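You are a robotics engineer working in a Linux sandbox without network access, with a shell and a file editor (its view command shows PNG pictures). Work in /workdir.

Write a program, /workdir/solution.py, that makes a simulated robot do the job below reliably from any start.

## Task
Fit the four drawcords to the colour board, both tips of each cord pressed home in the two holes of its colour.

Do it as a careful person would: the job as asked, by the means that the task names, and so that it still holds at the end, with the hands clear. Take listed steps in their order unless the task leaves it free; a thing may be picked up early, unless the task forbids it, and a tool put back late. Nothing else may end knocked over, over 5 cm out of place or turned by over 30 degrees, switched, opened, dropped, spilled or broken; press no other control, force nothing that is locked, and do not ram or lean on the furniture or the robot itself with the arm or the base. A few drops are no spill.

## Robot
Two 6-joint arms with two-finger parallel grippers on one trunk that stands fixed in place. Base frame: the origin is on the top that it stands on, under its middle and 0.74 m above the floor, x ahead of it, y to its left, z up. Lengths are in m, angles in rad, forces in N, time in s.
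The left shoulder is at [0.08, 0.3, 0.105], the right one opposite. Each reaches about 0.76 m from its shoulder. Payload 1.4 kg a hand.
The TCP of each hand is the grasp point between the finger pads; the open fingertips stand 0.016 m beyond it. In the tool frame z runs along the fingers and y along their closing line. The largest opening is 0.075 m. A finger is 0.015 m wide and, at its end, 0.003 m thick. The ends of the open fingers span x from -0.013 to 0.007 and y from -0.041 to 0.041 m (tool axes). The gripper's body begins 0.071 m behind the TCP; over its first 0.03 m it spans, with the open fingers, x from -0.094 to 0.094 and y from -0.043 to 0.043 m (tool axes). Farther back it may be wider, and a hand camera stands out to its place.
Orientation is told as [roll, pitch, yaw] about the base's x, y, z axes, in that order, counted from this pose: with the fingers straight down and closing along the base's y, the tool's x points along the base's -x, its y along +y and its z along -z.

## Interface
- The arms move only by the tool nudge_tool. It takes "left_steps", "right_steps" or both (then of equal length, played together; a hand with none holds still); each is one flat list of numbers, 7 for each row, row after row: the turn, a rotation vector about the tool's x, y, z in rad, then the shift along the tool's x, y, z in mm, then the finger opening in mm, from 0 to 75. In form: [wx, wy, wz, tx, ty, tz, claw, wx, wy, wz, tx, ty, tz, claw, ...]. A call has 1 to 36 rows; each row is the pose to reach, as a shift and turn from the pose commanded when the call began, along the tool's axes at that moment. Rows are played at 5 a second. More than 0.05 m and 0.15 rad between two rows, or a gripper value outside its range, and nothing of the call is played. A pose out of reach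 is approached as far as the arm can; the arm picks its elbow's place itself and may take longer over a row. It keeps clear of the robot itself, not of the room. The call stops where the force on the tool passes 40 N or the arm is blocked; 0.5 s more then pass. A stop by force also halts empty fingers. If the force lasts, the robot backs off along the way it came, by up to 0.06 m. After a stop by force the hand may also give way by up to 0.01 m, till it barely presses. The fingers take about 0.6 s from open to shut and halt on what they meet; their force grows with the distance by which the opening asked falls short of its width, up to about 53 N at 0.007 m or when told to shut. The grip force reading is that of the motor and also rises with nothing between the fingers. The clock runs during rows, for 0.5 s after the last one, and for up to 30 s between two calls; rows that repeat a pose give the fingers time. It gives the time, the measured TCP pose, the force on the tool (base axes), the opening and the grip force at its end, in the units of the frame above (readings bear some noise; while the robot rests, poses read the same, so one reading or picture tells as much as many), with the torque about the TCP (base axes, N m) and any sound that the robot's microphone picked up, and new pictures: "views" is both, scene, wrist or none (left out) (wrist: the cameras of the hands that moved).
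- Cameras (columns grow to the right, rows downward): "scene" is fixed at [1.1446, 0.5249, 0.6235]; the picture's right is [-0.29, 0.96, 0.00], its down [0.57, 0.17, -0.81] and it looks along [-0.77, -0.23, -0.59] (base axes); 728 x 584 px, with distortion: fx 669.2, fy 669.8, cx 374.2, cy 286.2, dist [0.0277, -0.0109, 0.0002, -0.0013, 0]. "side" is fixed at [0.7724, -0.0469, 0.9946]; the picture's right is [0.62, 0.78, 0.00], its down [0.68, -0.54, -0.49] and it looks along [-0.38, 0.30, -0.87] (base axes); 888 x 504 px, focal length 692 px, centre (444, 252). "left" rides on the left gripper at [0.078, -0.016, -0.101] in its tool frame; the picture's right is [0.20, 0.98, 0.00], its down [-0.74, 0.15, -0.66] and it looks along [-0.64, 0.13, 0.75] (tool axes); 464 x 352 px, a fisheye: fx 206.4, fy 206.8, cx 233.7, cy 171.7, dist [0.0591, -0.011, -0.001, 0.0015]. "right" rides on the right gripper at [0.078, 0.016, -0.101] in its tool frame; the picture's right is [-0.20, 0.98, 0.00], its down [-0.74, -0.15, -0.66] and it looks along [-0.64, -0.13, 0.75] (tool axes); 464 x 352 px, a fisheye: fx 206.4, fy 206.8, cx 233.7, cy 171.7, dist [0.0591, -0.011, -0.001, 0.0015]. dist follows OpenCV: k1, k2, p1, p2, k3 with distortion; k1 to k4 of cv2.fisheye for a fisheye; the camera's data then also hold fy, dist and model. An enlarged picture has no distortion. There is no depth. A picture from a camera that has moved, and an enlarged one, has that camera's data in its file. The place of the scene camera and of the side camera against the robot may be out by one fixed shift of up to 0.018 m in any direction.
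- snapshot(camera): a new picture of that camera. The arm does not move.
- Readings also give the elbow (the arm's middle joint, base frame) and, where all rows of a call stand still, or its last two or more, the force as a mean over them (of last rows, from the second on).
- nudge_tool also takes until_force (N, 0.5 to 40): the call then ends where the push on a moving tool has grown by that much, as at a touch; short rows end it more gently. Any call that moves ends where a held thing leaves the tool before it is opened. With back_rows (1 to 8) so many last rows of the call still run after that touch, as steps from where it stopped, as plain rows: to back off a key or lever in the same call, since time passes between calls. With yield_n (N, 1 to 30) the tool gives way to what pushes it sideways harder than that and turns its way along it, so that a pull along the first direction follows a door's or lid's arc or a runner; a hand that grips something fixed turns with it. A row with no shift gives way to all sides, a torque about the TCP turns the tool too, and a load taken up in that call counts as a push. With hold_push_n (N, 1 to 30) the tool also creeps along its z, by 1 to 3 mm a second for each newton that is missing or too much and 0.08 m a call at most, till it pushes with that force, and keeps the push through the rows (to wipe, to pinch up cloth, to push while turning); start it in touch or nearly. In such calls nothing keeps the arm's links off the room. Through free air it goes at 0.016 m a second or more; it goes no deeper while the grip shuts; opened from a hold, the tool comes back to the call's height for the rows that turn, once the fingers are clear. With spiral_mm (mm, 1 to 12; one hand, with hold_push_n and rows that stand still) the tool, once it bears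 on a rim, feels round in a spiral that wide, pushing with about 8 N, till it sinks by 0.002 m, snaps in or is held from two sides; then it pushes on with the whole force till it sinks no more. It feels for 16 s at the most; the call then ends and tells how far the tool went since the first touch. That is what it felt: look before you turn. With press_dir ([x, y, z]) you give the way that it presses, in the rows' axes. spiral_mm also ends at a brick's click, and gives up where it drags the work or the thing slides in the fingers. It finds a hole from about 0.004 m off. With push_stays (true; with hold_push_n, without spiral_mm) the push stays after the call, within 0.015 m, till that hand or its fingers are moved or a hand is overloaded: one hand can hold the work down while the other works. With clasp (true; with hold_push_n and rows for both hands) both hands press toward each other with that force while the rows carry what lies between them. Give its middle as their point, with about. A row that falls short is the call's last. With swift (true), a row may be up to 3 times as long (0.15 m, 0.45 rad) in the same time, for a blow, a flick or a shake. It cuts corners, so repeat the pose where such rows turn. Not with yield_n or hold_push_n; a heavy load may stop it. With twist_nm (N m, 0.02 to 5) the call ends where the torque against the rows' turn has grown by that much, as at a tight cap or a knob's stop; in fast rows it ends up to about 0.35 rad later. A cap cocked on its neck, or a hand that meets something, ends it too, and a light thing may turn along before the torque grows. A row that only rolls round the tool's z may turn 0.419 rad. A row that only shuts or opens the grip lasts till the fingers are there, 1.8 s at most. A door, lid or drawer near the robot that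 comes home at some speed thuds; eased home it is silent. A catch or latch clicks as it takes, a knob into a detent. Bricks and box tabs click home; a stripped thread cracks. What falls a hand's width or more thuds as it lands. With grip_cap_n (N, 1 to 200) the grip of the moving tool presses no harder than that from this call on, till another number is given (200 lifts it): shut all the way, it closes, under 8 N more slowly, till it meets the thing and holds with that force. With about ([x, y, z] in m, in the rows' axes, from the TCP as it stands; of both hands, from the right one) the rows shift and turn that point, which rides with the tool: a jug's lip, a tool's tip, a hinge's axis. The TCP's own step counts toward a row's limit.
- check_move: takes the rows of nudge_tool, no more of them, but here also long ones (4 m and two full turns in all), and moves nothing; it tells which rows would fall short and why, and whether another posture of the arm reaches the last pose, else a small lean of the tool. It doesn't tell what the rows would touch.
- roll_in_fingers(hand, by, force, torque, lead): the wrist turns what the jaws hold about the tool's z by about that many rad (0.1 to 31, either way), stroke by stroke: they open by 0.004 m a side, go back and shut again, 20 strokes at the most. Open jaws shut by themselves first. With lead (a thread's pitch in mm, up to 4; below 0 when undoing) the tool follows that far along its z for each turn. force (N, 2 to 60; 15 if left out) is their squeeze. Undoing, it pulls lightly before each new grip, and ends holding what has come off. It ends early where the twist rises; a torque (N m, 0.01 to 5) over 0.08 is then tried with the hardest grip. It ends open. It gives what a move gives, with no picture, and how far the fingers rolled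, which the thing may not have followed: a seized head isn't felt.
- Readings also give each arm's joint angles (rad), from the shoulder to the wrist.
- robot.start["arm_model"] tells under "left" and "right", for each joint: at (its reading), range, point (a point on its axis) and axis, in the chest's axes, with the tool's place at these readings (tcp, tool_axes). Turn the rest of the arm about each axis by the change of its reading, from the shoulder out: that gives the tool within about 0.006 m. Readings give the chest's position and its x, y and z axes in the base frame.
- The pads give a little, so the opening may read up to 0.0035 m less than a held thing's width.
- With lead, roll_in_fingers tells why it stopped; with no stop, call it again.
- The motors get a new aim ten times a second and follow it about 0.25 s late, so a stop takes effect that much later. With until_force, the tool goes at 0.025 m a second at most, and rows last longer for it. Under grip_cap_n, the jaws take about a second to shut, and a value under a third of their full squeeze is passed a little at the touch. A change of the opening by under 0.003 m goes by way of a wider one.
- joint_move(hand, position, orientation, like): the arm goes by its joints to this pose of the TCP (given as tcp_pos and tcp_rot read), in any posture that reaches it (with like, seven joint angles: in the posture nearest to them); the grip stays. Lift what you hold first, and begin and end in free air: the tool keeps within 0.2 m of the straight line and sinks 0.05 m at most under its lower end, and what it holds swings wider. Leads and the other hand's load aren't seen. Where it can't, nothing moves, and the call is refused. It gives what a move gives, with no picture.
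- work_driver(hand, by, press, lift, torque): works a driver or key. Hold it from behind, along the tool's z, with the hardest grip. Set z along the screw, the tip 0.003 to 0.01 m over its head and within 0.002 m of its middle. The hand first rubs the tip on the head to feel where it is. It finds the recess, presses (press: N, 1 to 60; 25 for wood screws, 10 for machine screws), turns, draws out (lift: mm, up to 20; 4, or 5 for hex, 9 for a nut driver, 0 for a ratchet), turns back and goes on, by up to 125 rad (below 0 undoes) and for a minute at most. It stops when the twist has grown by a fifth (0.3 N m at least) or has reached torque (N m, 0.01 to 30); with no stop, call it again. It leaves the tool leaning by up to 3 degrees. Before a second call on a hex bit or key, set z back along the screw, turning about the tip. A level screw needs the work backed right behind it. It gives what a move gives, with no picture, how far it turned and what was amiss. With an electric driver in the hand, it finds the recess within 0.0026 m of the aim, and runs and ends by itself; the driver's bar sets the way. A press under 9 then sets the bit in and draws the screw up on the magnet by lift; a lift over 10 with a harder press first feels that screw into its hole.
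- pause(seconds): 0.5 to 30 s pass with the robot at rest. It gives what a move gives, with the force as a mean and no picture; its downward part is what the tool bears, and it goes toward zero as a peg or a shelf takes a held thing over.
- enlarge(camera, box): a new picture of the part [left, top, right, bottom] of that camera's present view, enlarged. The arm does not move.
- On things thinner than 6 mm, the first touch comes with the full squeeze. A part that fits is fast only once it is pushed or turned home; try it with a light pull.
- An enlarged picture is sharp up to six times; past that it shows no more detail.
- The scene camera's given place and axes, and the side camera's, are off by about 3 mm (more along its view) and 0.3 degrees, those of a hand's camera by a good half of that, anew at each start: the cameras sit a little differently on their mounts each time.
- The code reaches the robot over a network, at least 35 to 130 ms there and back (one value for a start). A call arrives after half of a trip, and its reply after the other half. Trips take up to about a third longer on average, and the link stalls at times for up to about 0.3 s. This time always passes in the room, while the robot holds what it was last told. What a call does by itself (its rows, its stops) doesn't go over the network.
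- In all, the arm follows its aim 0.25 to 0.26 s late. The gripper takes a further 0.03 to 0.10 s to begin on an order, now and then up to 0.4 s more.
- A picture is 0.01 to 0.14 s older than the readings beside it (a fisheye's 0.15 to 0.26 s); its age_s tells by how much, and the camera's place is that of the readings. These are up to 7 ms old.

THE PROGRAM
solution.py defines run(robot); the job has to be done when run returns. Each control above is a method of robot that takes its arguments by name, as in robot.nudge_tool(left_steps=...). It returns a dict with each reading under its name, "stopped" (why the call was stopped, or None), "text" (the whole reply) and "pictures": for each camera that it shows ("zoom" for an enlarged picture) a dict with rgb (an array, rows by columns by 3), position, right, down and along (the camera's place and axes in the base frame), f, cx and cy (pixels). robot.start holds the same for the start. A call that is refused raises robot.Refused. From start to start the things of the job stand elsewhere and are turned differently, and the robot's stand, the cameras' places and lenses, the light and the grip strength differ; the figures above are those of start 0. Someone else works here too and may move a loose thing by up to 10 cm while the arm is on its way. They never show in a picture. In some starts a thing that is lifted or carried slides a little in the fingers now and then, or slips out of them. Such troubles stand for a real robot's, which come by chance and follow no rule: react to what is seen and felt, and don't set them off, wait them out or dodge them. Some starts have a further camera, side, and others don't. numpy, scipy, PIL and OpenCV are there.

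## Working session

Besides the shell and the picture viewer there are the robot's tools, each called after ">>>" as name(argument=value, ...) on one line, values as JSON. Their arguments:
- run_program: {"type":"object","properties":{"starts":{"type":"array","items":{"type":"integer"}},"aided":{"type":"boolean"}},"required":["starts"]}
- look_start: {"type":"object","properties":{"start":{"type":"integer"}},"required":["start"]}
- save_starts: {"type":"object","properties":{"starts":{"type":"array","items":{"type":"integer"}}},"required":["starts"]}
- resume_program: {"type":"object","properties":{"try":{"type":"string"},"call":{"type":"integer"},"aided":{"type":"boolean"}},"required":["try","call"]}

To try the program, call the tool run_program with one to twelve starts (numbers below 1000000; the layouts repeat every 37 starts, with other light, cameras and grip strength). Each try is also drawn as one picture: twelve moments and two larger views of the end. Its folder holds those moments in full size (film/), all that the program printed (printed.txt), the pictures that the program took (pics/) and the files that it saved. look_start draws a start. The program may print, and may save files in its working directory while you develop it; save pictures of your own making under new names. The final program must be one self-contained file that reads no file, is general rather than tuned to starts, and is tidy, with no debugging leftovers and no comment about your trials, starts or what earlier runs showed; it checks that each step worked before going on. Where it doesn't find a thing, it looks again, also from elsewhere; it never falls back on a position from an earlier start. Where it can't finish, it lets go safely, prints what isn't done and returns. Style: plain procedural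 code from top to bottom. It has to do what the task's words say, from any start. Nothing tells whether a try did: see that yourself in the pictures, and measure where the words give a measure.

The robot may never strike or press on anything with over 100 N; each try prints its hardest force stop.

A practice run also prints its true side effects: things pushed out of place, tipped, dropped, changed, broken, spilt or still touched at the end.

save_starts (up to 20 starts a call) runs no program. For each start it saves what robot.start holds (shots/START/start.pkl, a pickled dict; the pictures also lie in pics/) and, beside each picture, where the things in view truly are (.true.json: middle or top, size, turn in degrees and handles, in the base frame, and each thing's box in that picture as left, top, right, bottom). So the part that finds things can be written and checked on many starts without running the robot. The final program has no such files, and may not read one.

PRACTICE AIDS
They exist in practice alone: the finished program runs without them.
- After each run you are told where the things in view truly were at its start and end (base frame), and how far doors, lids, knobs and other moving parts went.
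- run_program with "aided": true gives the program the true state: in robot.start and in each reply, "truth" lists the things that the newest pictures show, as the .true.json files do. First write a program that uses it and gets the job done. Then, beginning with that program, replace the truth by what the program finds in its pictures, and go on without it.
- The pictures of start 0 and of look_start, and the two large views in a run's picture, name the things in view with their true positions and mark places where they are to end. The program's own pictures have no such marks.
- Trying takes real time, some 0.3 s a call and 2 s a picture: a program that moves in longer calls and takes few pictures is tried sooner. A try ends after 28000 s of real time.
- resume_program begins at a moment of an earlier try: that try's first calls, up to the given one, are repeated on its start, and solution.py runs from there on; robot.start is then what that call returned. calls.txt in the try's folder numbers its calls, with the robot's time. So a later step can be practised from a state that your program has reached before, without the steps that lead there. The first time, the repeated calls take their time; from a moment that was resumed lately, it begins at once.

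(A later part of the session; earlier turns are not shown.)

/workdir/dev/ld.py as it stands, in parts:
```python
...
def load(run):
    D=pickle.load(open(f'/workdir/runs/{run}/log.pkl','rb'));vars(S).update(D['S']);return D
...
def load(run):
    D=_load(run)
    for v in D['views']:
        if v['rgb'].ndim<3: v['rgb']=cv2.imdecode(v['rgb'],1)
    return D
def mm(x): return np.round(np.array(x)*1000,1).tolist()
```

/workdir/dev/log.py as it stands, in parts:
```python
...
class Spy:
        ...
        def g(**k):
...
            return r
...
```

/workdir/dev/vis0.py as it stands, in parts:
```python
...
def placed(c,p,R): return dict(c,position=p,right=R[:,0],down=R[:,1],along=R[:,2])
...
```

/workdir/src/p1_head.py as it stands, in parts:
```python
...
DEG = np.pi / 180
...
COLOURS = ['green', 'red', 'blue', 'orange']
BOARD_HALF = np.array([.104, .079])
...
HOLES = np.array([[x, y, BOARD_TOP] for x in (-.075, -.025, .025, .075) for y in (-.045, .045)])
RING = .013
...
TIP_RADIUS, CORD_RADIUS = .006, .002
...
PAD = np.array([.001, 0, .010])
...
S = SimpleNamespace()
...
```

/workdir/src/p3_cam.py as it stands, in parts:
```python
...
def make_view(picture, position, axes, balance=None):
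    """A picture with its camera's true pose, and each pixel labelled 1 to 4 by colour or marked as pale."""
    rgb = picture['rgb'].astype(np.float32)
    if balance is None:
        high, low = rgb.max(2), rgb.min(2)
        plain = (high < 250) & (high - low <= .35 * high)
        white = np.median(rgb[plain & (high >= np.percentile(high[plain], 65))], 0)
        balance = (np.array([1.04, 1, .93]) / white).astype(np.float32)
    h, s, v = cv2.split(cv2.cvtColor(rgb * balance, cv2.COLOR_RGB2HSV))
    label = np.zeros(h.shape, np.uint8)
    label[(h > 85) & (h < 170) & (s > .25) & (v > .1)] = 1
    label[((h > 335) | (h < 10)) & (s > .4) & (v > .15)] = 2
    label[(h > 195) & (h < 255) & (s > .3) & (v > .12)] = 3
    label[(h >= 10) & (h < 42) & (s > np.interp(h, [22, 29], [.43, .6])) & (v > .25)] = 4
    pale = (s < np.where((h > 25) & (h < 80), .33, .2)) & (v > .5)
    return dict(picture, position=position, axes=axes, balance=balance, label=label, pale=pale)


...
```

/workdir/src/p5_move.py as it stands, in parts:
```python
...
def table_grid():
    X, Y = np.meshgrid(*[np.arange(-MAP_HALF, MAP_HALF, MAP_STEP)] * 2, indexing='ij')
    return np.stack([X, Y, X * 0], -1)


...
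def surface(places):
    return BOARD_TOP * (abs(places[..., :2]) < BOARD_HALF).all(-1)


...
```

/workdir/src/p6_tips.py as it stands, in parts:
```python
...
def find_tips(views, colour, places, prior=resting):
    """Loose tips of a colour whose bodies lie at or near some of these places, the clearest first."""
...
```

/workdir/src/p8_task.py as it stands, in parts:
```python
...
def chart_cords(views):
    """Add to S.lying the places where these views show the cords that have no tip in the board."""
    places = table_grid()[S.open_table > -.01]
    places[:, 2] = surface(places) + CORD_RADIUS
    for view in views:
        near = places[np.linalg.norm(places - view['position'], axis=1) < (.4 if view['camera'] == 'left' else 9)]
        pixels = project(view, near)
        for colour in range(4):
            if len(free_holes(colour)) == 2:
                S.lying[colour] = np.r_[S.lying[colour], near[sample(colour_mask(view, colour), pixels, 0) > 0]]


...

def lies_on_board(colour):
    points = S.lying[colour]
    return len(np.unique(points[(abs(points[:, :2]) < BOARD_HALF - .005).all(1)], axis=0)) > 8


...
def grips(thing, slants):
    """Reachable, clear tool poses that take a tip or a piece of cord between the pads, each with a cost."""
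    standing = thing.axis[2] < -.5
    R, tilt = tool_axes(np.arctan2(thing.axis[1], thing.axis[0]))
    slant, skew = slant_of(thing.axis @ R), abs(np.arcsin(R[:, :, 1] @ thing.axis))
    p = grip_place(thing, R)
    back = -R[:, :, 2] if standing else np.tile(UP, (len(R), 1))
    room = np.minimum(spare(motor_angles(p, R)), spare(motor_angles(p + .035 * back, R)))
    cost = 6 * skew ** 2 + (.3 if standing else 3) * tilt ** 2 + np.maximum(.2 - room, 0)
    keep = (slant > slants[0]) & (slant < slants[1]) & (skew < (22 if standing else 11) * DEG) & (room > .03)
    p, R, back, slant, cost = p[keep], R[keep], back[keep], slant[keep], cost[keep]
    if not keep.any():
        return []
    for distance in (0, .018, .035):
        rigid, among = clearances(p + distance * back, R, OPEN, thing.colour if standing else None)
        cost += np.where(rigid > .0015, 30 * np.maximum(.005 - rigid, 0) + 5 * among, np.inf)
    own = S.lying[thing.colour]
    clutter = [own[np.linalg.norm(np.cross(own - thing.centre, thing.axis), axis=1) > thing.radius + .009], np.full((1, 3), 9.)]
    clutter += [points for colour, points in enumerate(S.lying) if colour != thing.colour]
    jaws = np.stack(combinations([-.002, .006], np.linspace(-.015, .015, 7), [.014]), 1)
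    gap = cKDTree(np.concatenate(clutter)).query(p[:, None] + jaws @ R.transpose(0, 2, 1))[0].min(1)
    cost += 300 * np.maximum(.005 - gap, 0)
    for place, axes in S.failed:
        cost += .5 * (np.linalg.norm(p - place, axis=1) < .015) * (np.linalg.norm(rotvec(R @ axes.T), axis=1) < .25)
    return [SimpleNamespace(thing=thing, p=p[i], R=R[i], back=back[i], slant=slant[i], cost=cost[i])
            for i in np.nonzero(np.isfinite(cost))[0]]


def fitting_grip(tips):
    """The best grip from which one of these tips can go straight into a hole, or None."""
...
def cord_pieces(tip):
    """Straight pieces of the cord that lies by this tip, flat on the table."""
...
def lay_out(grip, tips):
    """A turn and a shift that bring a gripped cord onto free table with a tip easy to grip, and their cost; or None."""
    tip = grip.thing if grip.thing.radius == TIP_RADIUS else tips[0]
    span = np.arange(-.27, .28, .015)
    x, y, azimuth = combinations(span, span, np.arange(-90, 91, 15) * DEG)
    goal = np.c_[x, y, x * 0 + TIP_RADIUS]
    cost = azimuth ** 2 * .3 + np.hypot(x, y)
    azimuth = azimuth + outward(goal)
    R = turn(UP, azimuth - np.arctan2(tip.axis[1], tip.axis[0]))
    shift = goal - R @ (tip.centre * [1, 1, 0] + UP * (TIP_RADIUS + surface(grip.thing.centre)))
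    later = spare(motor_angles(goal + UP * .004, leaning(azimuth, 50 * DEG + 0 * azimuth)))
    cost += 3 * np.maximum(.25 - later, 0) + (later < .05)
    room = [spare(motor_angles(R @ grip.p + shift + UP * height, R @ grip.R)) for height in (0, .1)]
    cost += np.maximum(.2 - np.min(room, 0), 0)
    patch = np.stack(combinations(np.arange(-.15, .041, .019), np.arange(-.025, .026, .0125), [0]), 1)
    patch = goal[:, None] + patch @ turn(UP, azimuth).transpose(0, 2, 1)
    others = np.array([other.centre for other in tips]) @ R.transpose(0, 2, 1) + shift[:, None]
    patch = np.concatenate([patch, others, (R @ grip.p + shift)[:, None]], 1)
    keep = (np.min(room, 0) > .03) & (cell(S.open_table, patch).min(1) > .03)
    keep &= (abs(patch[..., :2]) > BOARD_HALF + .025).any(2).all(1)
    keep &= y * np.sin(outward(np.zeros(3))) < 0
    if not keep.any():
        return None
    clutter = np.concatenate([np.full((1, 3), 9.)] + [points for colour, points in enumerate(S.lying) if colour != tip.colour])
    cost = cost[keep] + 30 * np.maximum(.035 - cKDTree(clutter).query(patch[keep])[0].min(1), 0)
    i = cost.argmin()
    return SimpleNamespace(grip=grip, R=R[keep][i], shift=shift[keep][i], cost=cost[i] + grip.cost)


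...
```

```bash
    reach = .2 if grip.thing.radius == TIP_RADIUS else .13
    lift(.22)
    travel(within_range(motor_angles(p + away + UP * .21, R)), .2, pace=.7)
    if still_held(held):
        t = np.linspace(0, np.pi / 2, 9)[:, None]
        go(within_range(motor_angles(p + away * (1 - np.sin(t)) + UP * (.002 + reach * (1 - t / t[-1])), R)), .5)
    let_go(UP)
    D_shot('laid', p, .16)  #D


def shift_cord(tips):
    """Move a whole cord, by a tip or else by the cord itself. Tells whether a way to do so was found."""
    options = []
    for thing in tips + cord_pieces(tips[0]):
        for slants in ((30 * DEG, 150 * DEG), (-150 * DEG, -30 * DEG)):
            found = grips(thing, slants)
            for grip in found:
                grip.cost += .5 * (1 + grip.R[2, 2]) + .4 * (thing.radius == CORD_RADIUS)
            options += sorted(found, key=lambda grip: grip.cost)[:1]
    options.sort(key=lambda grip: grip.cost)
    plans = [plan for plan in (lay_out(grip, tips) for grip in options[:10]) if plan]
    if not plans:
        return False
    plan = min(plans, key=lambda plan: plan.cost)
    D_say('shift by', plan.grip.thing.radius, mm(plan.grip.p), np.round(plan.grip.R[:, 2], 2), 'to', mm(plan.R @ plan.grip.p + plan.shift), round(rotvec(plan.R)[2] / DEG), 'cost', round(plan.grip.cost, 2), round(plan.cost, 2))  #D
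    held = take(plan.grip)
    if held:
        lay_down(plan, held, tips)
    else:
        S.failed.append((plan.grip.p, plan.grip.R))
    return True


# ---------------------------------------------------------------- fitting a tip

def pin_of(held):
    return held.centre + PIN_END * held.axis


def pin_place(held):
    p, R = hand()
    return p + S.error + R @ pin_of(held)


def bring_pin(held, place, R, pace=.4, rest=2):
    return straight(place - S.error - R @ pin_of(held), R, pace, rest)


def seating_pose(held, hole, before=None):
    """The tool's axes for pressing a held tip into a hole, or None. Stays near the given axes if any."""
    slant = slant_of(held.axis)
    azimuths, slack = combinations(np.arange(-180, 180, 5) * DEG, np.array([0, 1.5, 3, 5]) * DEG)
    R = leaning(azimuths, np.sign(slant) * slack - slant)
    p = HOLES[hole] - UP * (PIN_END - SHOULDER) - R @ pin_of(held)
    room = np.minimum(spare(motor_angles(p, R)), spare(motor_angles(p + UP * .06, R)) + .03)
    rigid, among = clearances(p, R, OPEN, hole // 2)
    cost = 100 * np.maximum(.004 - rigid, 0) + 10 * among + 2 * slack + 20 * slack ** 2 + np.maximum(.25 - room, 0)
    cost += .3 * R[:, 0, 1] ** 2
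    if before is not None:
        cost += .2 * np.linalg.norm(rotvec(R @ before.T), axis=1)
    cost[(room < .03) | (rigid < -.003)] = np.inf
    i = cost.argmin()
    return SimpleNamespace(R=R[i], cost=cost[i]) if np.isfinite(cost[i]) else None


def land_free_tip(held, side):
    """Carry a cord in by one tip and stand the hanging one on the board. Gives the hole for the held tip and the tool's axes.

    side tells on which side of the closing line the other tip lay.
    """
    holes = free_holes(held.colour)
    poses = [seating_pose(held, hole) for hole in holes]
    if not all(poses):
        return None, None
    first = int(side * poses[0].R[1, 1] * HOLES[holes[0], 1] > 0)
    above, R = standing_place(holes[first]) + UP * .16, poses[first].R
    lift(.22)
    travel(within_range(motor_angles(above - R @ pin_of(held), R)), .17, pace=.7)
    play([], rest=4)
    if not still_held(held):
        return None, None
    here = pin_place(held)
    views = close_views(here * [1, 0, 1] - UP * .1, .11)
    tips = find_tips(views, held.colour, places_round(here, .1, (.034, here[2] - .03), .004), dangling) if views else []
    D_tips('hanging', views, tips)  #D
    D_shot('hanging', here - UP * .05, .13)  #D
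    tips = [tip for tip in tips if seen_in_depth(tip)]
    offset = pin_of(tips[0]) - here if tips else R[:, 1] * np.sign(side) * .045 - UP * .115
    first = int(offset[1] * HOLES[holes[0], 1] > 0)
    spot, R = standing_place(holes[1 - first]), poses[first].R
    offset = R @ hand()[1].T @ offset
    bring_pin(held, spot - offset + UP * .02, R)
    bring_pin(held, spot - offset - UP * .03, R, rest=0)
    return holes[first], R


def push(held, place, R, force):
    """Send the pin to a depth of its own length under a place, and push on by a force. Gives how far down it is."""
    home = motor_angles(place - UP * (PIN_END - SHOULDER) - S.error - R @ pin_of(held), R)
    p, axes, _, _ = chain(home + errors().offset)
    per_newton = -jacobian(home + errors().offset, p + axes @ pin_of(held))[2] / STIFFNESS
    play([home + S.trail + force * per_newton], .15)
    return BOARD_TOP - pin_place(held)[2]


def aim(held, place, R, heights):
    """Bring the pin down over a place, correcting on the way until it is there."""
    for height in heights:
        bring_pin(held, place + UP * height, R)
        if height < .005 and np.linalg.norm((pin_place(held) - place)[:2]) < .0008:
            break
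    S.trail = np.clip(S.command - S.q, -1.5 * LAG, 1.5 * LAG)


def look_in_hand(held):
    """Measure how the tip sits in the fingers, given how far out its pin stands. Tells whether it is seen there."""
    p, R = hand()
    views = close_views(p + R @ held.centre, .03)
    p, R = hand()
    p = p + S.error
    stay, pin = near_to(p + R @ held.centre, R @ held.axis, .003, .1), pin_place(held)

    def between_pads(centres, axes):
        misses = (centres - p) @ R[:, 1] / .0012, axes @ R[:, 1] / .03, (centres[:, 2] + PIN_END * axes[:, 2] - pin[2]) / .0015
        return stay(centres, axes) + .03 * sum(miss ** 2 for miss in misses)

    tip = fit_tip(views, held.colour, p + R @ held.centre, R @ held.axis, between_pads)
    D_tips('in hand', views, [tip], (held, p, R))  #D
    if tip.right.max() < .2 or tip.wrong.max() > .5:
        return False
    held.centre, held.axis = (tip.centre - p) @ R, tip.axis @ R
    return True


def feel_board(held, place, R):
    """Touch the board with the pin, which tells how far out the pin stands."""
    aim(held, place, R, (.01,))
    for _ in range(2):
        depth = push(held, place, R, 5)
        D_say('touch', mm(depth), S.reply['left_force'])  #D
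        held.centre = held.centre + (UP * (depth - GIVE)) @ R
        if depth < .007:
            break
    bring_pin(held, place + UP * .006, R)


def press_home(held, hole, R, offsets):
    """Try the pin at these offsets from where the hole is seen; once it sinks in, press till it snaps."""
    S.snapped = False
    for k, offset in enumerate(offsets):
        place = HOLES[hole] + offset
        if k == 0:
            bring_pin(held, place + UP * .008, R)
            hand_view()
        aim(held, place, R, (.006, .004, .003, .003, .003))
        D_pin('aim', held, hole)  #D
        for force in (5, 12, 18, 25):
            depth = push(held, place, R, force)
            D_pin(f'press {force}', held, hole)  #D
            if S.snapped or depth < GIVE + .0015:
                break
        if S.snapped or not still_held(held) or depth > GIVE + .0015:
            break
        bring_pin(held, place + UP * .005, R, rest=0)
    return S.snapped


def seat(held, hole, R):
    """Seat a tip that is held near its hole; looks and feels anew after a miss."""
    beside = HOLES[hole] * [1, .6, 1] - R[:, 2] * [.02, .02, 0]
    ring = heading(np.arange(6) * 60 * DEG)
    for offsets in ([0], [0, *ring * .0022], [0, *ring * .004]):
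        bring_pin(held, beside + UP * .015, R)
        if not still_held(held):
            return False
        feel_board(held, beside, R)
        pose = still_held(held) and look_in_hand(held) and seating_pose(held, hole, R)
        if not pose:
            return False
        R = pose.R
        D_say('seating', hole, np.round(R[:, 2], 2), round(pose.cost, 2))  #D
        if press_home(held, hole, R, offsets):
            S.seated.add(hole)
            return True
        ease()
        bring_pin(held, pin_place(held) * [1, 1, 0] + UP * (BOARD_TOP + .012), R)
    return False


def fit_first(grip, tips):
    """Pick up a cord by one tip and seat that tip, with the other left standing by its own hole."""
    held = take(grip)
    if held is None:
        return False
    own = S.lying[held.colour]
    own = np.r_[own[np.linalg.norm(own - grip.thing.centre, axis=1) < .15], [tip.centre for tip in tips]]
    hole, R = land_free_tip(held, (own.mean(0) - grip.thing.centre) @ grip.R[:, 1])
    seated = hole is not None and seat(held, hole, R)
    plan = not seated and still_held(held) and lay_out(grip, tips)
    if plan:
        lay_down(plan, held, tips)
    else:
        let_go(-hand()[1][:, 2])
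    if seated:
        S.lying[held.colour] = own[:0]
    return seated


def stand_up(held, hole):
    """Set a cord's second tip down by its hole as nearly upright as the grip allows, and let go."""
    place = standing_place(hole)
    before = hand()[1]
    R, _ = tool_axes(0.)
    p = place + UP * .002 - R @ pin_of(held)
    rigid, among = clearances(p, R, OPEN, held.colour)
    cost = 4 * (1 + (R @ held.axis)[:, 2]) + 10 * among + .2 * np.linalg.norm(rotvec(R @ before.T), axis=1)
    i = np.argmin(cost + 10 * (rigid < .002) + 10 * (spare(motor_angles(p, R)) < .04))
    D_say('stand up', np.round(R[i] @ held.axis, 2), np.round(R[i][:, 2], 2), round(cost[i], 2))  #D
    swing_to(held, place + UP * .02, R[i])
    bring_pin(held, place, R[i])
    let_go(-R[i][:, 2])


def swing_to(held, place, R):
    """Take a tip whose cord is fast at the other end to a place, never far from that end."""
    p, before = hand()
    height = max(p[2] + .015, BOARD_TOP + .045)
    straight(p * [1, 1, 0] + UP * height, before, .6, 0)
    t = np.linspace(0, 1, 9)[1:, None]
    start, goal = hand()[0], place - S.error - R @ pin_of(held)
    axes = tool_pose(S.q + (within_range(motor_angles(goal, R)) - S.q) * t)[1]
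    rise = min(.03, .03 * np.linalg.norm(rotvec(R @ before.T)))
    go(within_range(motor_angles(start + (goal - start) * t + UP * rise * np.sin(np.pi * t), axes)), .6)


def fit_second(tip):
    """Seat a cord's second tip, or stand it up first if it cannot be gripped for that. Tells whether a grip was found."""
    hole = free_holes(tip.colour)[0]
    grip = fitting_grip([tip])
    if grip is None:
        options = grips(tip, (-125 * DEG, 125 * DEG))
        grip = min(options, key=lambda grip: grip.cost + abs(abs(grip.slant) - 30 * DEG), default=None)
    if grip is None:
        return False
    D_say('grip', round(grip.slant / DEG), round(grip.cost, 2), np.round(grip.R[:, 2], 2))  #D
    held = take(grip)
    pose = held and seating_pose(held, hole, grip.R)
    if pose:
        swing_to(held, standing_place(hole) + UP * .02, pose.R)
    if pose and seat(held, hole, pose.R):
        let_go(-hand()[1][:, 2])
        return True
    S.failed.append((grip.p, grip.R))
    if held and still_held(held):
        stand_up(held, hole)
    elif held:
        let_go(-hand()[1][:, 2])
    return True


# ---------------------------------------------------------------- the job

def fit_cord(colour):
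    """Work on one cord until both its tips are in, or until no way is left."""
    misses, hand_near = 0, False
    for _ in range(12):
        holes = free_holes(colour)
        if not holes:
            return
        tips = examine(colour, standing_place(holes[0]) + UP * .015)[:1] if len(holes) == 1 and hand_near else []
        if not tips:
            views = overview()
            in_the_way = [other for other in range(4) if other != colour and len(holes) == 2 and lies_on_board(other)]
            others = locate(in_the_way[0], views) if in_the_way else []
            if others and shift_cord(others):
                continue
            tips = locate(colour, views)
        if not tips:
            return
        if len(holes) == 1:
            hand_near = fit_second(tips[0])
            if not hand_near:
                return
            continue
        grip = fitting_grip(tips) if misses < 2 else None
        if grip:
            D_say('grip', round(grip.slant / DEG), round(grip.cost, 2), np.round(grip.R[:, 2], 2))  #D
            hand_near = fit_first(grip, tips)
            D_shot('first')  #D
            if not hand_near:
                misses += 1
                S.failed.append((grip.p, grip.R))
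        elif shift_cord(tips):
            misses = 0
        else:
            return


def check_board():
    """Look at every tip that was heard to snap in; one that is seen not to be home counts as loose again."""
    stand_back()
    views = close_views(UP * .03, .11)
    for hole in sorted(S.seated) if views else []:
        S.seated.remove(hole)
        home = HOLES[hole] + UP * SHOULDER
        tip = fit_tip(views, hole // 2, home, -UP, near_to(home, -UP, .003, .05))
        D_tips(f'check {hole}', views, [tip])  #D
        if tip.wrong.max() < .5 and np.linalg.norm(tip.centre - home) < .004:
            S.seated.add(hole)


def run(robot):
    begin(robot)
    if not find_board() or not survey():
        print('Not done: the colour board was not found, no cord is fitted.')
        return
    # The hand leans toward the board's green end when it presses, so the far colours go first.
    for _ in range(3):
        for colour in (3, 2, 1, 0):
            fit_cord(colour)
        check_board()
        if len(S.seated) == len(HOLES):
            print('Done: all four cords are fitted.')
            return
    for colour, name in enumerate(COLOURS):
        if free_holes(colour):
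            print(f'Not done: {len(free_holes(colour))} of the {name} cord\'s tips are not in the board.')
E
python3 - <<'E'
def sub(p,a,b):
    s=open(p).read();assert s.count(a)==1,(p,a,s.count(a));open(p,'w').write(s.replace(a,b))
sub('/workdir/src/p6_tips.py',"tip = SimpleNamespace(colour=colour, centre=centres[best[0]], axis=axes[best[0]], cost=cost[best[0]],\n                              wrong=","tip = SimpleNamespace(colour=colour, radius=TIP_RADIUS, centre=centres[best[0]], axis=axes[best[0]], cost=cost[best[0]],\n                              wrong=")
sub('/workdir/src/p1_head.py',"OPEN = .024\n","OPEN = .024\n# How far the hand gives when the pin is pressed lightly on the board.\nGIVE = .0015\n")
E
cat > dev/log.py <<'E'

import pickle,time,traceback
np.set_printoptions(precision=4,suppress=True,linewidth=200)
LOG=[];VIEWS=[];PANELS=[];SHOTS=[];STATES=[]
class Spy:
    def __init__(s,r,side=True):
        s.r=r;s.start=dict(r.start);s.Refused=r.Refused;s.n=0;s.truth={};s.pics=0;s.side='side' in r.start['pictures']
        if not side: s.start['pictures']={k:v for k,v in r.start['pictures'].items() if k!='side'}
    def __getattr__(s,n):
        f=getattr(s.r,n)
        def g(**k):
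            r=f(**k);s.n+=1;s.last=r;s.pics+=len(r.get('pictures') or ())
            if r.get('truth'):
                for c in COLOURS:
                    t=[mm(toboard(t['centre'])) for t in r['truth'] if t['name']==c+' cord tip']
                    if t: s.truth[c]=t
            return r
        return g
_play=play
def play(w,pace=1.,rest=2):
    q0=S.q;c0=S.command;ok=_play(w,pace,rest);r=S.reply
    LOG.append(dict(kind='move',n=S.robot.n,q0=q0,c0=c0,q=S.q,c=S.command,F=r['left_force'],T=r['left_torque'],t=r['time_s'],o=r['left_opening']))
    x=[l for l in r['text'].split('\n') if not l.startswith(('left_','right_','chest','time','left joints'))]
    if x or not ok: say('   !',S.robot.n,r['time_s'],r['stopped'],[l[:200] for l in x])
    return ok
TRACE=open('trace.txt','w')
def say(*a): print(*a,file=TRACE,flush=True)
def keep(v,tag=''):
    if v is None: return
    w=dict({k:x for k,x in v.items() if k not in('label','pale')},tag=tag,q=S.q,slack=S.slack,n=S.robot.n,seated=set(S.seated))
    w['rgb']=cv2.imencode('.jpg',v['rgb'],[1,95,cv2.IMWRITE_JPEG_SAMPLING_FACTOR,cv2.IMWRITE_JPEG_SAMPLING_FACTOR_444])[1];VIEWS.append(w);return v
def dump(name='log.pkl'):
    fx={c:{k:x for k,x in v.items() if k not in('label','pale','rgb')} for c,v in S.fixed.items()}
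    pickle.dump(dict(log=LOG,views=VIEWS,states=STATES,S=dict({k:v for k,v in vars(S).items() if k not in('robot','reply')},fixed=fx)),open(name,'wb'))
def toboard(c): return (np.array(c)-[.4375,.339,0])@turn(UP,np.pi/4)
def mm(x): return np.round(np.array(x)*1000,1).tolist()
def crop(v,im,P,r=.022,n=260):
    u=project(v,P);h=r*v['f']/np.linalg.norm(P-v['position']);M=np.array([[n/2/h,0,n/2-u[0]*n/2/h],[0,n/2/h,n/2-u[1]*n/2/h]])
    return cv2.warpAffine(im,M,(n,n)),M
def panel(v,t,sh,txt,n=160,r=.03):
    im,M=crop(v,v['rgb'],t.centre,r,n);c=t.centre+sh
    mid=c+BODY_MIDDLE*t.axis;s=unit(mid-v['position']);ac=unit(np.cross(s,t.axis));pl=np.stack([np.cross(ac,s),ac]);sl=int(round(np.arccos(min(1,abs(s@t.axis)))/DEG))
    for u in project(v,mid+(INSIDE[sl]+OUTSIDE[sl])/2@pl): cv2.circle(im,tuple(np.rint(M@np.r_[u,1]).astype(int)),1,(255,255,0),-1)
    cv2.circle(im,tuple(np.rint(M@np.r_[project(v,c+PIN_END*t.axis),1]).astype(int)),2,(255,0,255),-1)
    cv2.putText(im,txt,(2,12),0,.38,(0,0,0),3);cv2.putText(im,txt,(2,12),0,.38,(255,255,255),1)
    return im[:,:,::-1].copy()
def D_say(*a): say(f"[{S.robot.n} {S.reply['time_s']:.0f}s]",*a)
def D_tips(tag,views,tips,extra=None):
    out=[]
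    for t in tips[:2]:
        out.append(f"{COLOURS[t.colour][0]}{np.round(t.centre*1000).astype(int).tolist()} az{np.arctan2(t.axis[1],t.axis[0])/DEG:.0f} tilt{np.arccos(-t.axis[2])/DEG:.0f} w{np.round(t.wrong,2)} r{np.round(t.right,2)}"+(f" sh{mm(t.shifts[-1])}" if tag in('again',) else ''))
    if extra:
        h,p,R=extra;t=tips[0];a=t.axis@R;out.append(f"was {mm(h.centre)} {np.arctan2(-h.axis[0],h.axis[2])/DEG:.0f} now {mm((t.centre-p)@R)} {np.arctan2(-a[0],a[2])/DEG:.0f} {np.arcsin(a[1])/DEG:.0f}")
    D_say(tag,len(tips),' | '.join(out))
    if not tag.startswith('check') or tag=='check 0':
        for v in views: keep(v,tag)
    for t in tips[:1 if tag!='examine' else 2]:
        for v,sh in zip(views,t.shifts): PANELS.append(panel(v,t,sh,f"{S.robot.n} {tag} {v['camera']}"))
def D_state(tag,p): D_say(tag,mm(hand()[0]-p),'F',S.reply['left_force'],'open',S.reply['left_opening'])
def D_pin(tag,held,hole): D_say(tag,mm(pin_place(held)-HOLES[hole]),'F',S.reply['left_force'])
def D_shot(tag,P=(0,0,.06),r=.16):
    if not SHOOT: return
    for v in list(S.fixed.values())[:SHOOT]:
        z=enlarged(v,np.array(P),r)
        if z: im,_=crop(z,z['rgb'],np.array(P),r,360);cv2.putText(im,f"{S.robot.n} {tag}",(2,14),0,.5,(0,0,0),1);SHOTS.append(im[:,:,::-1].copy())
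def D_chart():
    STATES.append(dict(n=S.robot.n,lying=list(S.lying),seated=set(S.seated),q=S.q))
    D_say('chart',[len(x) for x in S.lying],[int(lies_on_board(c)) for c in range(4)])
def sheet(ims,cols,name,per):
    for k in range(0,len(ims),per):
        x=ims[k:k+per];x=x+[x[0]*0]*(-len(x)%cols);cv2.imwrite(f'{name}{k//per}.jpg',np.vstack([np.hstack(x[i:i+cols]) for i in range(0,len(x),cols)]))
def finish():
    sheet(PANELS,12,'fits',96);sheet(SHOTS,5,'shots',20);dump()
    print('calls',S.robot.n,'pictures',S.robot.pics,'cpu',round(time.process_time()),'side' if 'side' in S.fixed else 'no side',sorted(S.seated))
_run=run
def run(robot):
    try: _run(Spy(robot,WITH_SIDE(robot)))
    except BaseException: traceback.print_exc(file=TRACE);TRACE.flush();raise
    finally: finish()
E
cat > dev/build.sh <<'E'
#!/bin/bash
# build.sh side|noside|mix shots [extra file]
cd /workdir
case $1 in side) W="True";; noside) W="False";; *) W="int(robot.start['pictures']['scene']['rgb'].sum())%2==0";; esac
{ cat src/p[1-8]*.py; echo "SHOOT=$2"; echo "def WITH_SIDE(robot): return $W"; cat dev/log.py; [ -n "$3" ] && cat $3; } > solution.py
python3 -m pyflakes solution.py 2>/dev/null | grep -v redefinition | head
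E
chmod +x dev/build.sh; dev/build.sh side 2; python3 -c "import ast;ast.parse(open('solution.py').read())"; python3 -m pyflakes --version
```

```text
python3.13: No module named pyflakes
```

```bash
cd /workdir && cat dev/t6.py | head -16; cat dev/t3.py
```

```text
exec(open('/workdir/dev/ld.py').read())
import json
D=load('012_start0');S.calibration=np.zeros(19);S.board=np.array([.4375+.015,.339,0,np.pi/4])
print('outward',outward(np.zeros(3))/DEG)
for h in range(8):
    out=[]
    for lean in(30,40):
        az=np.arange(-180,180,5)*DEG;R=leaning(az,np.full(len(az),-lean*DEG));q=motor_angles(HOLES[h]+UP*.025+0*R[:,0],R);q2=motor_angles(HOLES[h]+UP*.09+0*R[:,0],R);ok=(spare(q)>.06)&(spare(q2)>.03);a=az[ok]/DEG
        out.append([(int(round(x.min())),int(round(x.max()))) for x in np.split(a,np.nonzero(np.diff(a)>6)[0]+1) if len(x)])
    print(h,out)
for s in sorted(map(int,os.listdir('shots'))):
    T={}
    for f in glob.glob(f'shots/{s}/pics/*.true.json'):
        J=json.load(open(f));J=J if isinstance(J,list) else J.get('things',J)
        for t in J:
            if t['name'].endswith('tip'): T[tuple(t['centre'])]=t
exec(open('/workdir/dev/ld.py').read())
if __name__=='__main__':
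  for run in('012_start0','012_start17','012_start27'):
    D=load(run);print(run)
    for k,col in enumerate(COLOURS):
        V=[review(v) for v in D['views'] if v['tag']==col];T=[t for t in S.truth if t['name'].startswith(col)];P=np.mean([toboard(t['centre']) for t in T],0)
        G=np.stack(combinations(np.arange(-.06,.06,.003),np.arange(-.06,.06,.003),np.arange(.006,.06,.003)),1)+P*[1,1,0]
        F=[v for v in V if v['camera']!='left'];H=[v for v in V if v['camera']=='left']
        for n,vs,w in(('all',V,0),('fixed',F,0),('scene',F[:1],1),('hand1',H[:1],1),('hand',H,0)):
            if not vs: continue
            t0=time.time();tips=find_tips(vs,k,G if not w else G[G[:,2]<.007],(lambda c,a:lying(c,a,w)))
            print(col,n,len(vs),*[err(t,T) for t in tips],round(time.time()-t0,1))
```

```bash
cd /workdir && cat > dev/t13.py <<'E'
exec(open('/workdir/dev/ld.py').read())
D=load('014_start0');st=pickle.load(open('shots/0/start.pkl','rb'));S.seated=set();S.failed=[];S.lying=[np.zeros((0,3))]*4
def D_say(*a): print(*a)
views=[make_view(dict(st['pictures'][c],camera=c,doubt=.0005),*S.placed[c]) for c in('scene','side')]
t0=time.time();chart_cords(views[:1]);print([len(x) for x in S.lying],[lies_on_board(c) for c in range(4)],time.time()-t0)
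table=table_grid()[S.open_table>-.03];table[:,2]=surface(table)+.006
def take(g): return None
for c in range(4):
    tips=find_tips(views[:1],c,table)[:2];t0=time.time();g=fitting_grip(tips)
    print(COLOURS[c],[mm(t.centre) for t in tips],g and (round(g.cost,2),g.R[:,2]),len(cord_pieces(tips[0])),round(time.time()-t0,1))
    shift_cord(tips);print(round(time.time()-t0,1));S.failed=[]
axis=np.array([-np.sin(.7),0,np.cos(.7)]);h=SimpleNamespace(centre=PAD+.0085*axis,axis=axis)
for k in(6,7,4,5,2,3,0,1):
    p=seating_pose(h,k);print(k,round(np.arctan2(p.R[1,2],p.R[0,2])/DEG),round(np.arccos(-p.R[2,2])/DEG),round(p.cost,2));S.seated.add(k)
E
python3 dev/t13.py
```

```text
[220, 227, 200, 304] [False, False, False, True] 0.03200411796569824
green [[63.7, -153.7, 6.1], [104.7, -144.2, 6.1]] None 6 0.0
shift by 0.006 [61.5, -146.1, 16.9] [ 0.12 -0.41 -0.91] to [97.4, 137.2, 16.9] 58 cost 0.05 0.22
1.1
red [[-226.7, -145.0, 6.4], [-269.3, -144.0, 6.3]] (np.float64(0.98), array([-0.0702, -0.7036, -0.7071])) 12 0.0
shift by 0.006 [-267.3, -141.3, 17.2] [-0.18 -0.07 -0.98] to [86.7, 180.7, 17.2] 115 cost 0.49 0.81
1.7
blue [[278.8, -138.1, 6.3], [238.6, -127.0, 6.7]] None 14 0.0
shift by 0.002 [294.1, 0.7, 14.7] [ 0.65 -0.41 -0.64] to [19.2, 168.8, 14.7] 76 cost 0.58 0.79
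0.6
orange [[-34.1, -137.3, 6.3], [-74.5, -148.9, 6.3]] (np.float64(0.22), array([ 0.2385, -0.728 , -0.6428])) 8 0.0
shift by 0.006 [-35.2, -132.8, 16.9] [ 0.06 -0.25 -0.97] to [100.5, 151.1, 16.9] 62 cost 0.02 0.2
1.5
6 30 39 0.14
7 35 39 0.19
4 25 39 0.12
5 30 39 0.15
2 20 40 0.04
3 25 40 0.05
0 10 40 0.01
1 15 40 0.03<string>:935: RuntimeWarning: invalid value encountered in arcsin
```

```bash
cd /workdir && cat >> dev/t13.py <<'E'
p=S.lying[3];print(mm(p[(abs(p[:,:2])<BOARD_HALF-.005).all(1)]))
E
python3 dev/t13.py 2>&1| tail -2 | cut -c1-900
```

```text
1 15 40 0.03
[[-24.0, -27.0, 24.0], [-24.0, -21.0, 24.0], [-24.0, -18.0, 24.0], [-24.0, -15.0, 24.0], [-24.0, -12.0, 24.0], [-24.0, -9.0, 24.0], [-24.0, -6.0, 24.0], [-24.0, -3.0, 24.0], [-24.0, 3.0, 24.0], [-24.0, 6.0, 24.0], [-24.0, 9.0, 24.0], [-24.0, 12.0, 24.0], [-24.0, 18.0, 24.0], [-24.0, 21.0, 24.0], [-24.0, 24.0, 24.0], [-24.0, 27.0, 24.0]]
```

```bash
cd /workdir && cat > dev/sub.py <<'E'
def sub(p,a,b):
    p='/workdir/src/'+p;s=open(p).read();assert s.count(a)==1,(p,a,s.count(a));open(p,'w').write(s.replace(a,b))
E
python3 - <<'E'
exec(open('/workdir/dev/sub.py').read())
sub('p3_cam.py',"""    pale = (s <""","""    label[(label == 4) & maximum_filter(label == 2, 5)] = 0
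    pale = (s <""")
sub('p8_task.py',"""    places[:, 2] = surface(places) + CORD_RADIUS
""","""    places[:, 2] = surface(places) + CORD_RADIUS
    offsets = abs(places[:, None, :2] - HOLES[:, :2])
    printed = (np.linalg.norm(offsets, axis=2) < RING + .004) | (offsets < [.005, .045]).all(2) & (abs(places[:, 1:2]) < .045)
    places = places[~printed.any(1)]
""")
sub('p8_task.py',"abs(np.arcsin(R[:, :, 1] @ thing.axis))","np.arcsin(np.minimum(abs(R[:, :, 1] @ thing.axis), 1))")
sub('p8_task.py',"""    clutter = [own[np.linalg.norm(np.cross(own - thing.centre, thing.axis), axis=1) > thing.radius + .009], np.full((1, 3), 9.)]
    clutter += [points for colour, points in enumerate(S.lying) if colour != thing.colour]
""","""    aside = np.linalg.norm(np.cross(own - thing.centre, thing.axis), axis=1) > 2 * thing.radius + .008
    clutter = np.r_[own[aside], other_cords(thing.colour)]
""")
sub('p8_task.py',"cKDTree(np.concatenate(clutter)).query(p[:, None]","cKDTree(clutter).query(p[:, None]")
sub('p8_task.py',"""    clutter = np.concatenate([np.full((1, 3), 9.)] + [points for colour, points in enumerate(S.lying) if colour != tip.colour])
    cost = cost[keep] + 30 * np.maximum(.035 - cKDTree(clutter).query""","""    cost = cost[keep] + 30 * np.maximum(.035 - cKDTree(other_cords(tip.colour)).query""")
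sub('p8_task.py',"""def lies_on_board(colour):""","""def other_cords(colour):
    return np.concatenate([np.full((1, 3), 9.)] + [points for k, points in enumerate(S.lying) if k != colour])


def lies_on_board(colour):""")
E
python3 dev/t13.py 2>&1| head -13 | cut -c1-300; dev/build.sh side 2
```

```text
[220, 227, 200, 237] [False, False, False, False] 0.18093180656433105
green [[63.7, -153.7, 6.1], [104.7, -144.2, 6.1]] None 6 0.0
shift by 0.006 [61.5, -146.1, 16.9] [ 0.12 -0.41 -0.91] to [97.4, 137.2, 16.9] 58 cost 0.05 0.22
1.9
red [[-226.7, -145.0, 6.4], [-269.3, -144.0, 6.3]] (np.float64(0.14), array([-0.076 , -0.7623, -0.6428])) 12 0.1
shift by 0.006 [-226.9, -142.2, 16.4] [ 0.   -0.09 -1.  ] to [87.4, 208.9, 16.4] 111 cost 0.0 0.48
3.1
blue [[278.8, -138.1, 6.3], [238.6, -127.0, 6.7]] None 14 0.0
shift by 0.002 [294.1, 0.7, 14.7] [ 0.65 -0.41 -0.64] to [19.2, 168.8, 14.7] 76 cost 0.58 0.79
1.2
orange [[-34.1, -137.3, 6.3], [-74.5, -148.9, 6.3]] (np.float64(0.22), array([ 0.2385, -0.728 , -0.6428])) 8 0.1
shift by 0.006 [-35.2, -132.8, 16.9] [ 0.06 -0.25 -0.97] to [100.5, 151.1, 16.9] 62 cost 0.02 0.2
3.2
```

>>> run_program(starts=[0], aided=true)

```text
start 0: the program ran to its end; ended at 4416 s after 3640 calls; force stops 1, the hardest at 477 N; side effects: red drawcord front is still touched; red drawcord is still touched; picture: runs/017_start0/film.png
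truly, at the start (base frame, m): green drawcord middle [0.575, 0.359, 0.003]; green cord tip middle [0.593, 0.276, 0.006], turned 60.0 degrees; green cord tip middle [0.614, 0.313, 0.006], turned 60.0 degrees; red drawcord middle [0.31, 0.123, 0.003]; red cord tip middle [0.349, 0.049, 0.006], turned 43.0 degrees; red cord tip middle [0.38, 0.077, 0.006], turned 43.0 degrees; blue drawcord middle [0.674, 0.5, 0.003]; blue cord tip middle [0.695, 0.419, 0.006], turned 29.0 degrees; blue cord tip middle [0.732, 0.44, 0.006], turned 29.0 degrees; orange drawcord middle [0.426, 0.201, 0.003]; orange cord tip middle [0.49, 0.183, 0.006], turned 60.0 degrees; orange cord tip middle [0.511, 0.219, 0.006], turned 60.0 degrees; mailer right front ear middle [0.107, -0.21, 0.002], turned to -0.0 degrees (shut 90.0, open 0.0); label middle [0.168, 0.023, 0.075], turned 45.0 degrees; label feeder middle [0.141, 0.05, 0.038], turned 45.0 degrees; mailer right inner wall middle [0.098, -0.1, 0.002], turned to 0.0 degrees (shut 90.0, open 0.0)
truly, at the end (base frame, m): green drawcord middle [0.45, 0.313, 0.042]; green cord tip middle [0.416, 0.256, 0.029], turned -30.0 degrees; green cord tip middle [0.414, 0.299, 0.031], turned 103.0 degrees; red drawcord middle [0.33, 0.289, 0.2]; red cord tip middle [0.3, 0.32, 0.219], turned 17.0 degrees; red cord tip middle [0.357, 0.311, 0.086], turned -13.0 degrees; blue drawcord middle [0.377, 0.244, 0.033]; blue cord tip middle [0.376, 0.218, 0.01], turned -117.0 degrees; blue cord tip middle [0.338, 0.207, 0.007], turned 152.0 degrees; orange drawcord middle [0.487, 0.343, 0.044]; orange cord tip middle [0.522, 0.362, 0.029], turned -15.0 degrees; orange cord tip middle [0.467, 0.417, 0.031], turned 64.0 degrees; mailer right front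 ear middle [0.107, -0.21, 0.002], turned to -0.0 degrees (shut 90.0, open 0.0); label middle [0.168, 0.023, 0.075], turned 45.0 degrees; label feeder middle [0.141, 0.05, 0.038], turned 45.0 degrees; mailer right inner wall middle [0.098, -0.1, 0.002], turned to 0.0 degrees (shut 90.0, open 0.0)
truly, parts that move: mailer right front ear turns from 90 (shut) to 0 (open) degrees: -0 at the start, -0 to -0 on the way, -0 at the end; mailer right inner wall turns from 90 (shut) to 0 (open) degrees: 0 at the start, 0 to 0 on the way, 0 at the end; mailer right wall top turns from 90 (shut) to 0 (open) degrees: 0 at the start, 0 to 0 on the way, 0 at the end; mailer front wall turns from 90 (shut) to 0 (open) degrees: 0 at the start, 0 to 0 on the way, 0 at the end; mailer right lid wing turns from 90 (shut) to 0 (open) degrees: 0 at the start, 0 to 0 on the way, 0 at the end; mailer tuck flap turns from 90 (shut) to 0 (open) degrees: -0 at the start, -0 to -0 on the way, -0 at the end
Not done: 1 of the green cord's tips are not in the board.
Not done: 2 of the red cord's tips are not in the board.
Not done: 2 of the blue cord's tips are not in the board.
Not done: 1 of the orange cord's tips are not in the board.
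calls 3640 pictures 2164 cpu 841 side [0, 6]
```

```bash
cd /workdir && ls runs/017_start0 && wc runs/017_start0/trace.txt && head -90 runs/017_start0/trace.txt | cut -c1-220
```

```text
calls.txt
film
film.png
fits0.jpg
fits1.jpg
fits2.jpg
fits3.jpg
fits4.jpg
fits5.jpg
fits6.jpg
fits7.jpg
fits8.jpg
fits9.jpg
log.pkl
pics
printed.txt
shots0.jpg
shots1.jpg
shots2.jpg
shots3.jpg
solution.py
trace.txt
  2571  32367 166208 runs/017_start0/trace.txt
[24 37s] survey 9 [1.2 3.9 1.2 1.3 1.1 2.  2.2 2.4 1.8] [-0.5, 3.0, -14.6, -77.1, -9.6, 81.9, 27.3, -3.5, 0.7, 1.4, 2.5, -5.4, 0.0, 0.9, -1.9, -4.0, 0.3, -0.7, -3.5]
[30 41s] chart [392, 450, 343, 490] [0, 0, 0, 0]
[30 41s] rough 4 o[-35, -138, 6] az-74 tilt87 w[0.1] r[0.85] | o[-75, -148, 6] az-77 tilt90 w[0.1] r[0.83]
[32 41s] examine 2 o[-34, -138, 6] az-75 tilt90 w[0.17 0.12] r[0.9  0.86] | o[-75, -148, 6] az-75 tilt90 w[0.17 0.13] r[0.9  0.85]
[32 41s] grip 40 0.08 [ 0.19 -0.74 -0.64]
[37 47s] again 1 o[-74, -148, 6] az-74 tilt91 w[0.17 0.11 0.2 ] r[0.9  0.86 0.8 ] sh[-0.1, 0.1, -0.2]
[39 51s] down [0.3, -2.6, 0.5] F [-1.1, 0.3, 3.2] open 0.0245
[40 52s] shut [-0.3, -3.1, 0.1] F [-1.9, 0.3, 1.7] open 0.0108
[47 63s] hanging 1 o[89, -9, 133] az136 tilt26 w[0.13 0.   0.31] r[0.91 0.   0.92]
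[54 75s] touch 0.4 [1.1, -0.9, 7.7]
[59 77s] in hand 1 o[65, -32, 44] az-155 tilt3 w[0.1  0.03 0.05] r[0.66 0.29 0.2 ] | was [-1.8, 0.0, 16.2] 40 now [-2.2, -0.3, 15.8] 40 0
[59 77s] seating 6 [ 0.54  0.31 -0.78] 0.16
[63 82s] aim [-0.3, -0.1, 3.6] F [1.4, -0.2, 0.8]
[64 84s] press 5 [0.3, 1.1, -4.6] F [-1.6, 0.3, 7.4]
   ! 65 86.6 None ['heard: snap']
[65 87s] press 12 [-3.4, -0.7, -11.2] F [0.1, 0.4, 12.7]
[74 92s] examine 0 
[80 102s] examine 0 
[84 107s] chart [390, 424, 343, 0] [0, 0, 0, 0]
[84 107s] rough 2 o[90, -11, 28] az125 tilt89 w[0.13] r[0.72] | o[-10, 18, 35] az149 tilt129 w[0.3] r[0.75]
[86 107s] examine 1 o[91, -14, 31] az110 tilt63 w[0.06 0.15] r[0.61 0.89]
[86 107s] grip -71 0.56 [ 0.23 -0.07 -0.97]
[92 116s] again 1 o[90, -15, 31] az104 tilt65 w[0.07 0.   0.11] r[0.56 0.   0.94] sh[-0.0, -0.0, 0.0]
[94 119s] down [0.9, 1.6, 6.1] F [3.4, 0.8, 1.8] open 0.0237
[95 121s] shut [1.9, 1.5, 6.2] F [4.2, 0.4, 1.5] open 0.0
[102 126s] examine 0 
[108 134s] examine 0 
[112 140s] chart [390, 446, 343, 0] [0, 0, 0, 0]
[112 140s] rough 1 o[114, -31, 16] az-60 tilt160 w[0.16] r[0.82]
[114 140s] examine 2 o[115, -31, 14] az55 tilt38 w[0.26 0.18] r[0.98 0.88] | o[107, -48, 43] az142 tilt17 w[0.51 0.17] r[0.13 0.65]
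[118 145s] chart [390, 430, 343, 0] [0, 0, 0, 0]
[118 145s] rough 4 b[279, -138, 6] az-107 tilt88 w[0.12] r[0.9] | b[239, -127, 7] az-111 tilt84 w[0.12] r[0.9]
[120 145s] examine 2 b[279, -138, 6] az-107 tilt90 w[0.11 0.1 ] r[0.94 0.82] | b[239, -126, 6] az-107 tilt90 w[0.1  0.12] r[0.93 0.81]
[120 145s] shift by 0.002 [284.4, 0.3, 14.7] [ 0.77 -0.04 -0.64] to [48.6, 180.2, 14.7] 59 cost 0.58 0.86
[123 156s] down [-0.1, -0.1, 2.4] F [0.4, -0.8, 2.4] open 0.0241
[124 158s] shut [0.5, 0.1, 2.4] F [-1.1, -0.8, 1.6] open 0.0001
[132 168s] chart [390, 456, 335, 0] [0, 0, 0, 0]
[132 168s] rough 4 b[281, -140, 7] az-109 tilt82 w[0.12] r[0.92] | b[232, -124, 7] az-110 tilt86 w[0.12] r[0.88]
[134 168s] examine 2 b[281, -140, 6] az-105 tilt90 w[0.11 0.09] r[0.93 0.82] | b[232, -123, 6] az-108 tilt90 w[0.1  0.12] r[0.93 0.8 ]
[134 168s] shift by 0.002 [293.3, -0.3, 14.7] [ 0.69 -0.34 -0.64] to [-27.4, 195.2, 14.7] 76 cost 0.58 0.78
[137 178s] down [1.7, -0.2, 6.8] F [0.0, -0.1, 1.8] open 0.0237
[138 180s] shut [2.1, -0.9, 5.7] F [-2.2, -1.6, 0.8] open 0.0
[145 188s] chart [390, 436, 342, 0] [0, 0, 0, 0]
[145 188s] rough 4 b[285, -131, 7] az-110 tilt86 w[0.12] r[0.91] | b[234, -117, 6] az-112 tilt88 w[0.13] r[0.9]
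[147 188s] examine 2 b[285, -130, 6] az-108 tilt90 w[0.11 0.1 ] r[0.94 0.82] | b[235, -116, 6] az-111 tilt90 w[0.09 0.13] r[0.94 0.81]
[147 188s] shift by 0.002 [300.4, 8.0, 14.7] [ 0.57 -0.51 -0.64] to [10.9, 140.7, 14.7] 94 cost 0.76 0.96
[150 200s] down [1.6, -0.2, 3.1] F [-1.2, -1.5, 1.1] open 0.0239
[151 201s] shut [2.0, 0.6, 1.9] F [-3.5, -1.8, 0.9] open 0.0004
[159 212s] chart [393, 462, 341, 0] [0, 0, 0, 0]
[159 212s] rough 4 b[284, -135, 7] az-111 tilt82 w[0.12] r[0.92] | b[230, -109, 7] az-110 tilt85 w[0.12] r[0.9]
[161 212s] examine 2 b[284, -134, 6] az-106 tilt90 w[0.11 0.11] r[0.93 0.81] | b[230, -109, 6] az-108 tilt90 w[0.1  0.12] r[0.92 0.8 ]
[161 212s] shift by 0.002 [271.3, 5.0, 14.7] [ 0.75  0.17 -0.64] to [101.5, 133.2, 14.7] 37 cost 0.76 1.14
[164 222s] down [-0.1, -1.7, 0.9] F [-2.6, -0.8, 2.9] open 0.024
[165 224s] shut [-0.0, -1.1, 1.1] F [-2.1, -1.9, 2.3] open 0.0
[173 235s] chart [476, 521, 383, 0] [1, 1, 1, 0]
[173 235s] rough 4 g[64, -155, 6] az-75 tilt89 w[0.14] r[0.78] | g[64, -154, 7] az-71 tilt94 w[0.17] r[0.79]
[175 235s] examine 2 g[105, -144, 6] az-75 tilt90 w[0.16 0.14] r[0.87 0.85] | g[65, -155, 6] az-76 tilt90 w[0.16 0.14] r[0.87 0.83]
[175 235s] shift by 0.006 [62.6, -147.2, 16.9] [ 0.11 -0.41 -0.91] to [97.1, 137.3, 16.9] 59 cost 0.05 0.22
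[180 242s] again 1 g[64, -154, 5] az-75 tilt90 w[0.15 0.   0.1 ] r[0.87 0.   0.83] sh[-5.7, 2.3, -5.6]
[182 246s] down [3.1, -0.6, 6.8] F [0.3, -0.4, 1.8] open 0.0238
[183 248s] shut [2.6, -0.4, 5.0] F [0.3, -0.6, 3.1] open 0.0106
[195 268s] chart [437, 440, 355, 0] [0, 0, 0, 0]
[195 268s] rough 4 b[281, -140, 7] az-111 tilt83 w[0.11] r[0.91] | b[173, -67, 6] az-146 tilt90 w[0.14] r[0.9]
[197 268s] examine 1 b[281, -139, 6] az-107 tilt89 w[0.1  0.11] r[0.93 0.81]
[197 268s] shift by 0.002 [250.7, -7.5, 14.7] [ 0.71  0.29 -0.64] to [135.5, 176.4, 14.7] 29 cost 0.84 1.41
   ! 198 279.1 stopped in row 23 (left hand): the arm was blocked; the commanded pose is now the measured one ['stops so far: 1', 'stopped in row 23 (left hand): the arm was blocked; the commanded pose is now the measure
   ! 199 284.4 None ['stops so far: 1']
   ! 203 286.8 None ['stops so far: 1']
[204 287s] chart [434, 493, 354, 0] [0, 0, 0, 0]
[204 287s] rough 4 b[281, -140, 7] az-111 tilt83 w[0.11] r[0.91] | b[173, -67, 6] az-147 tilt89 w[0.13] r[0.9]
[206 287s] examine 1 b[281, -139, 6] az-107 tilt89 w[0.1  0.11] r[0.93 0.81]
[206 287s] shift by 0.002 [199.7, -45.5, 15.3] [ 0.67  0.24 -0.71] to [81.0, 108.9, 15.3] 26 cost 0.81 1.42
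   ! 207 296.1 None ['stops so far: 1']
   ! 208 297.7 None ['stops so far: 1']
   ! 209 299.3 None ['stops so far: 1']
[209 299s] down [0.5, -0.7, 7.0] F [-2.8, 0.1, 1.2] open 0.0246
   ! 210 300.9 None ['stops so far: 1']
[210 301s] shut [0.6, -0.8, 2.6] F [-4.8, -0.2, 0.3] open 0.0015
   ! 211 304.3 None ['stops so far: 1']
   ! 212 307.0 None ['stops so far: 1']
   ! 213 314.0 None ['stops so far: 1']
   ! 214 315.4 None ['stops so far: 1']
   ! 215 317.0 None ['stops so far: 1']
   ! 216 318.8 None ['stops so far: 1']
   ! 219 322.9 None ['stops so far: 1']
[222 323s] chart [417, 438, 398, 0] [0, 0, 0, 0]
[222 323s] rough 3 b[171, 44, 7] az-85 tilt99 w[0.16] r[0.8] | b[170, 43, 7] az-92 tilt93 w[0.18] r[0.78]
[224 323s] examine 1 b[171, 43, 6] az-92 tilt90 w[0.15 0.14] r[0.86 0.78]
[224 323s] grip 40 0.07 [-0.03 -0.77 -0.64]
   ! 225 328.5 None ['stops so far: 1']
```

View /workdir/runs/017_start0/shots0.jpg

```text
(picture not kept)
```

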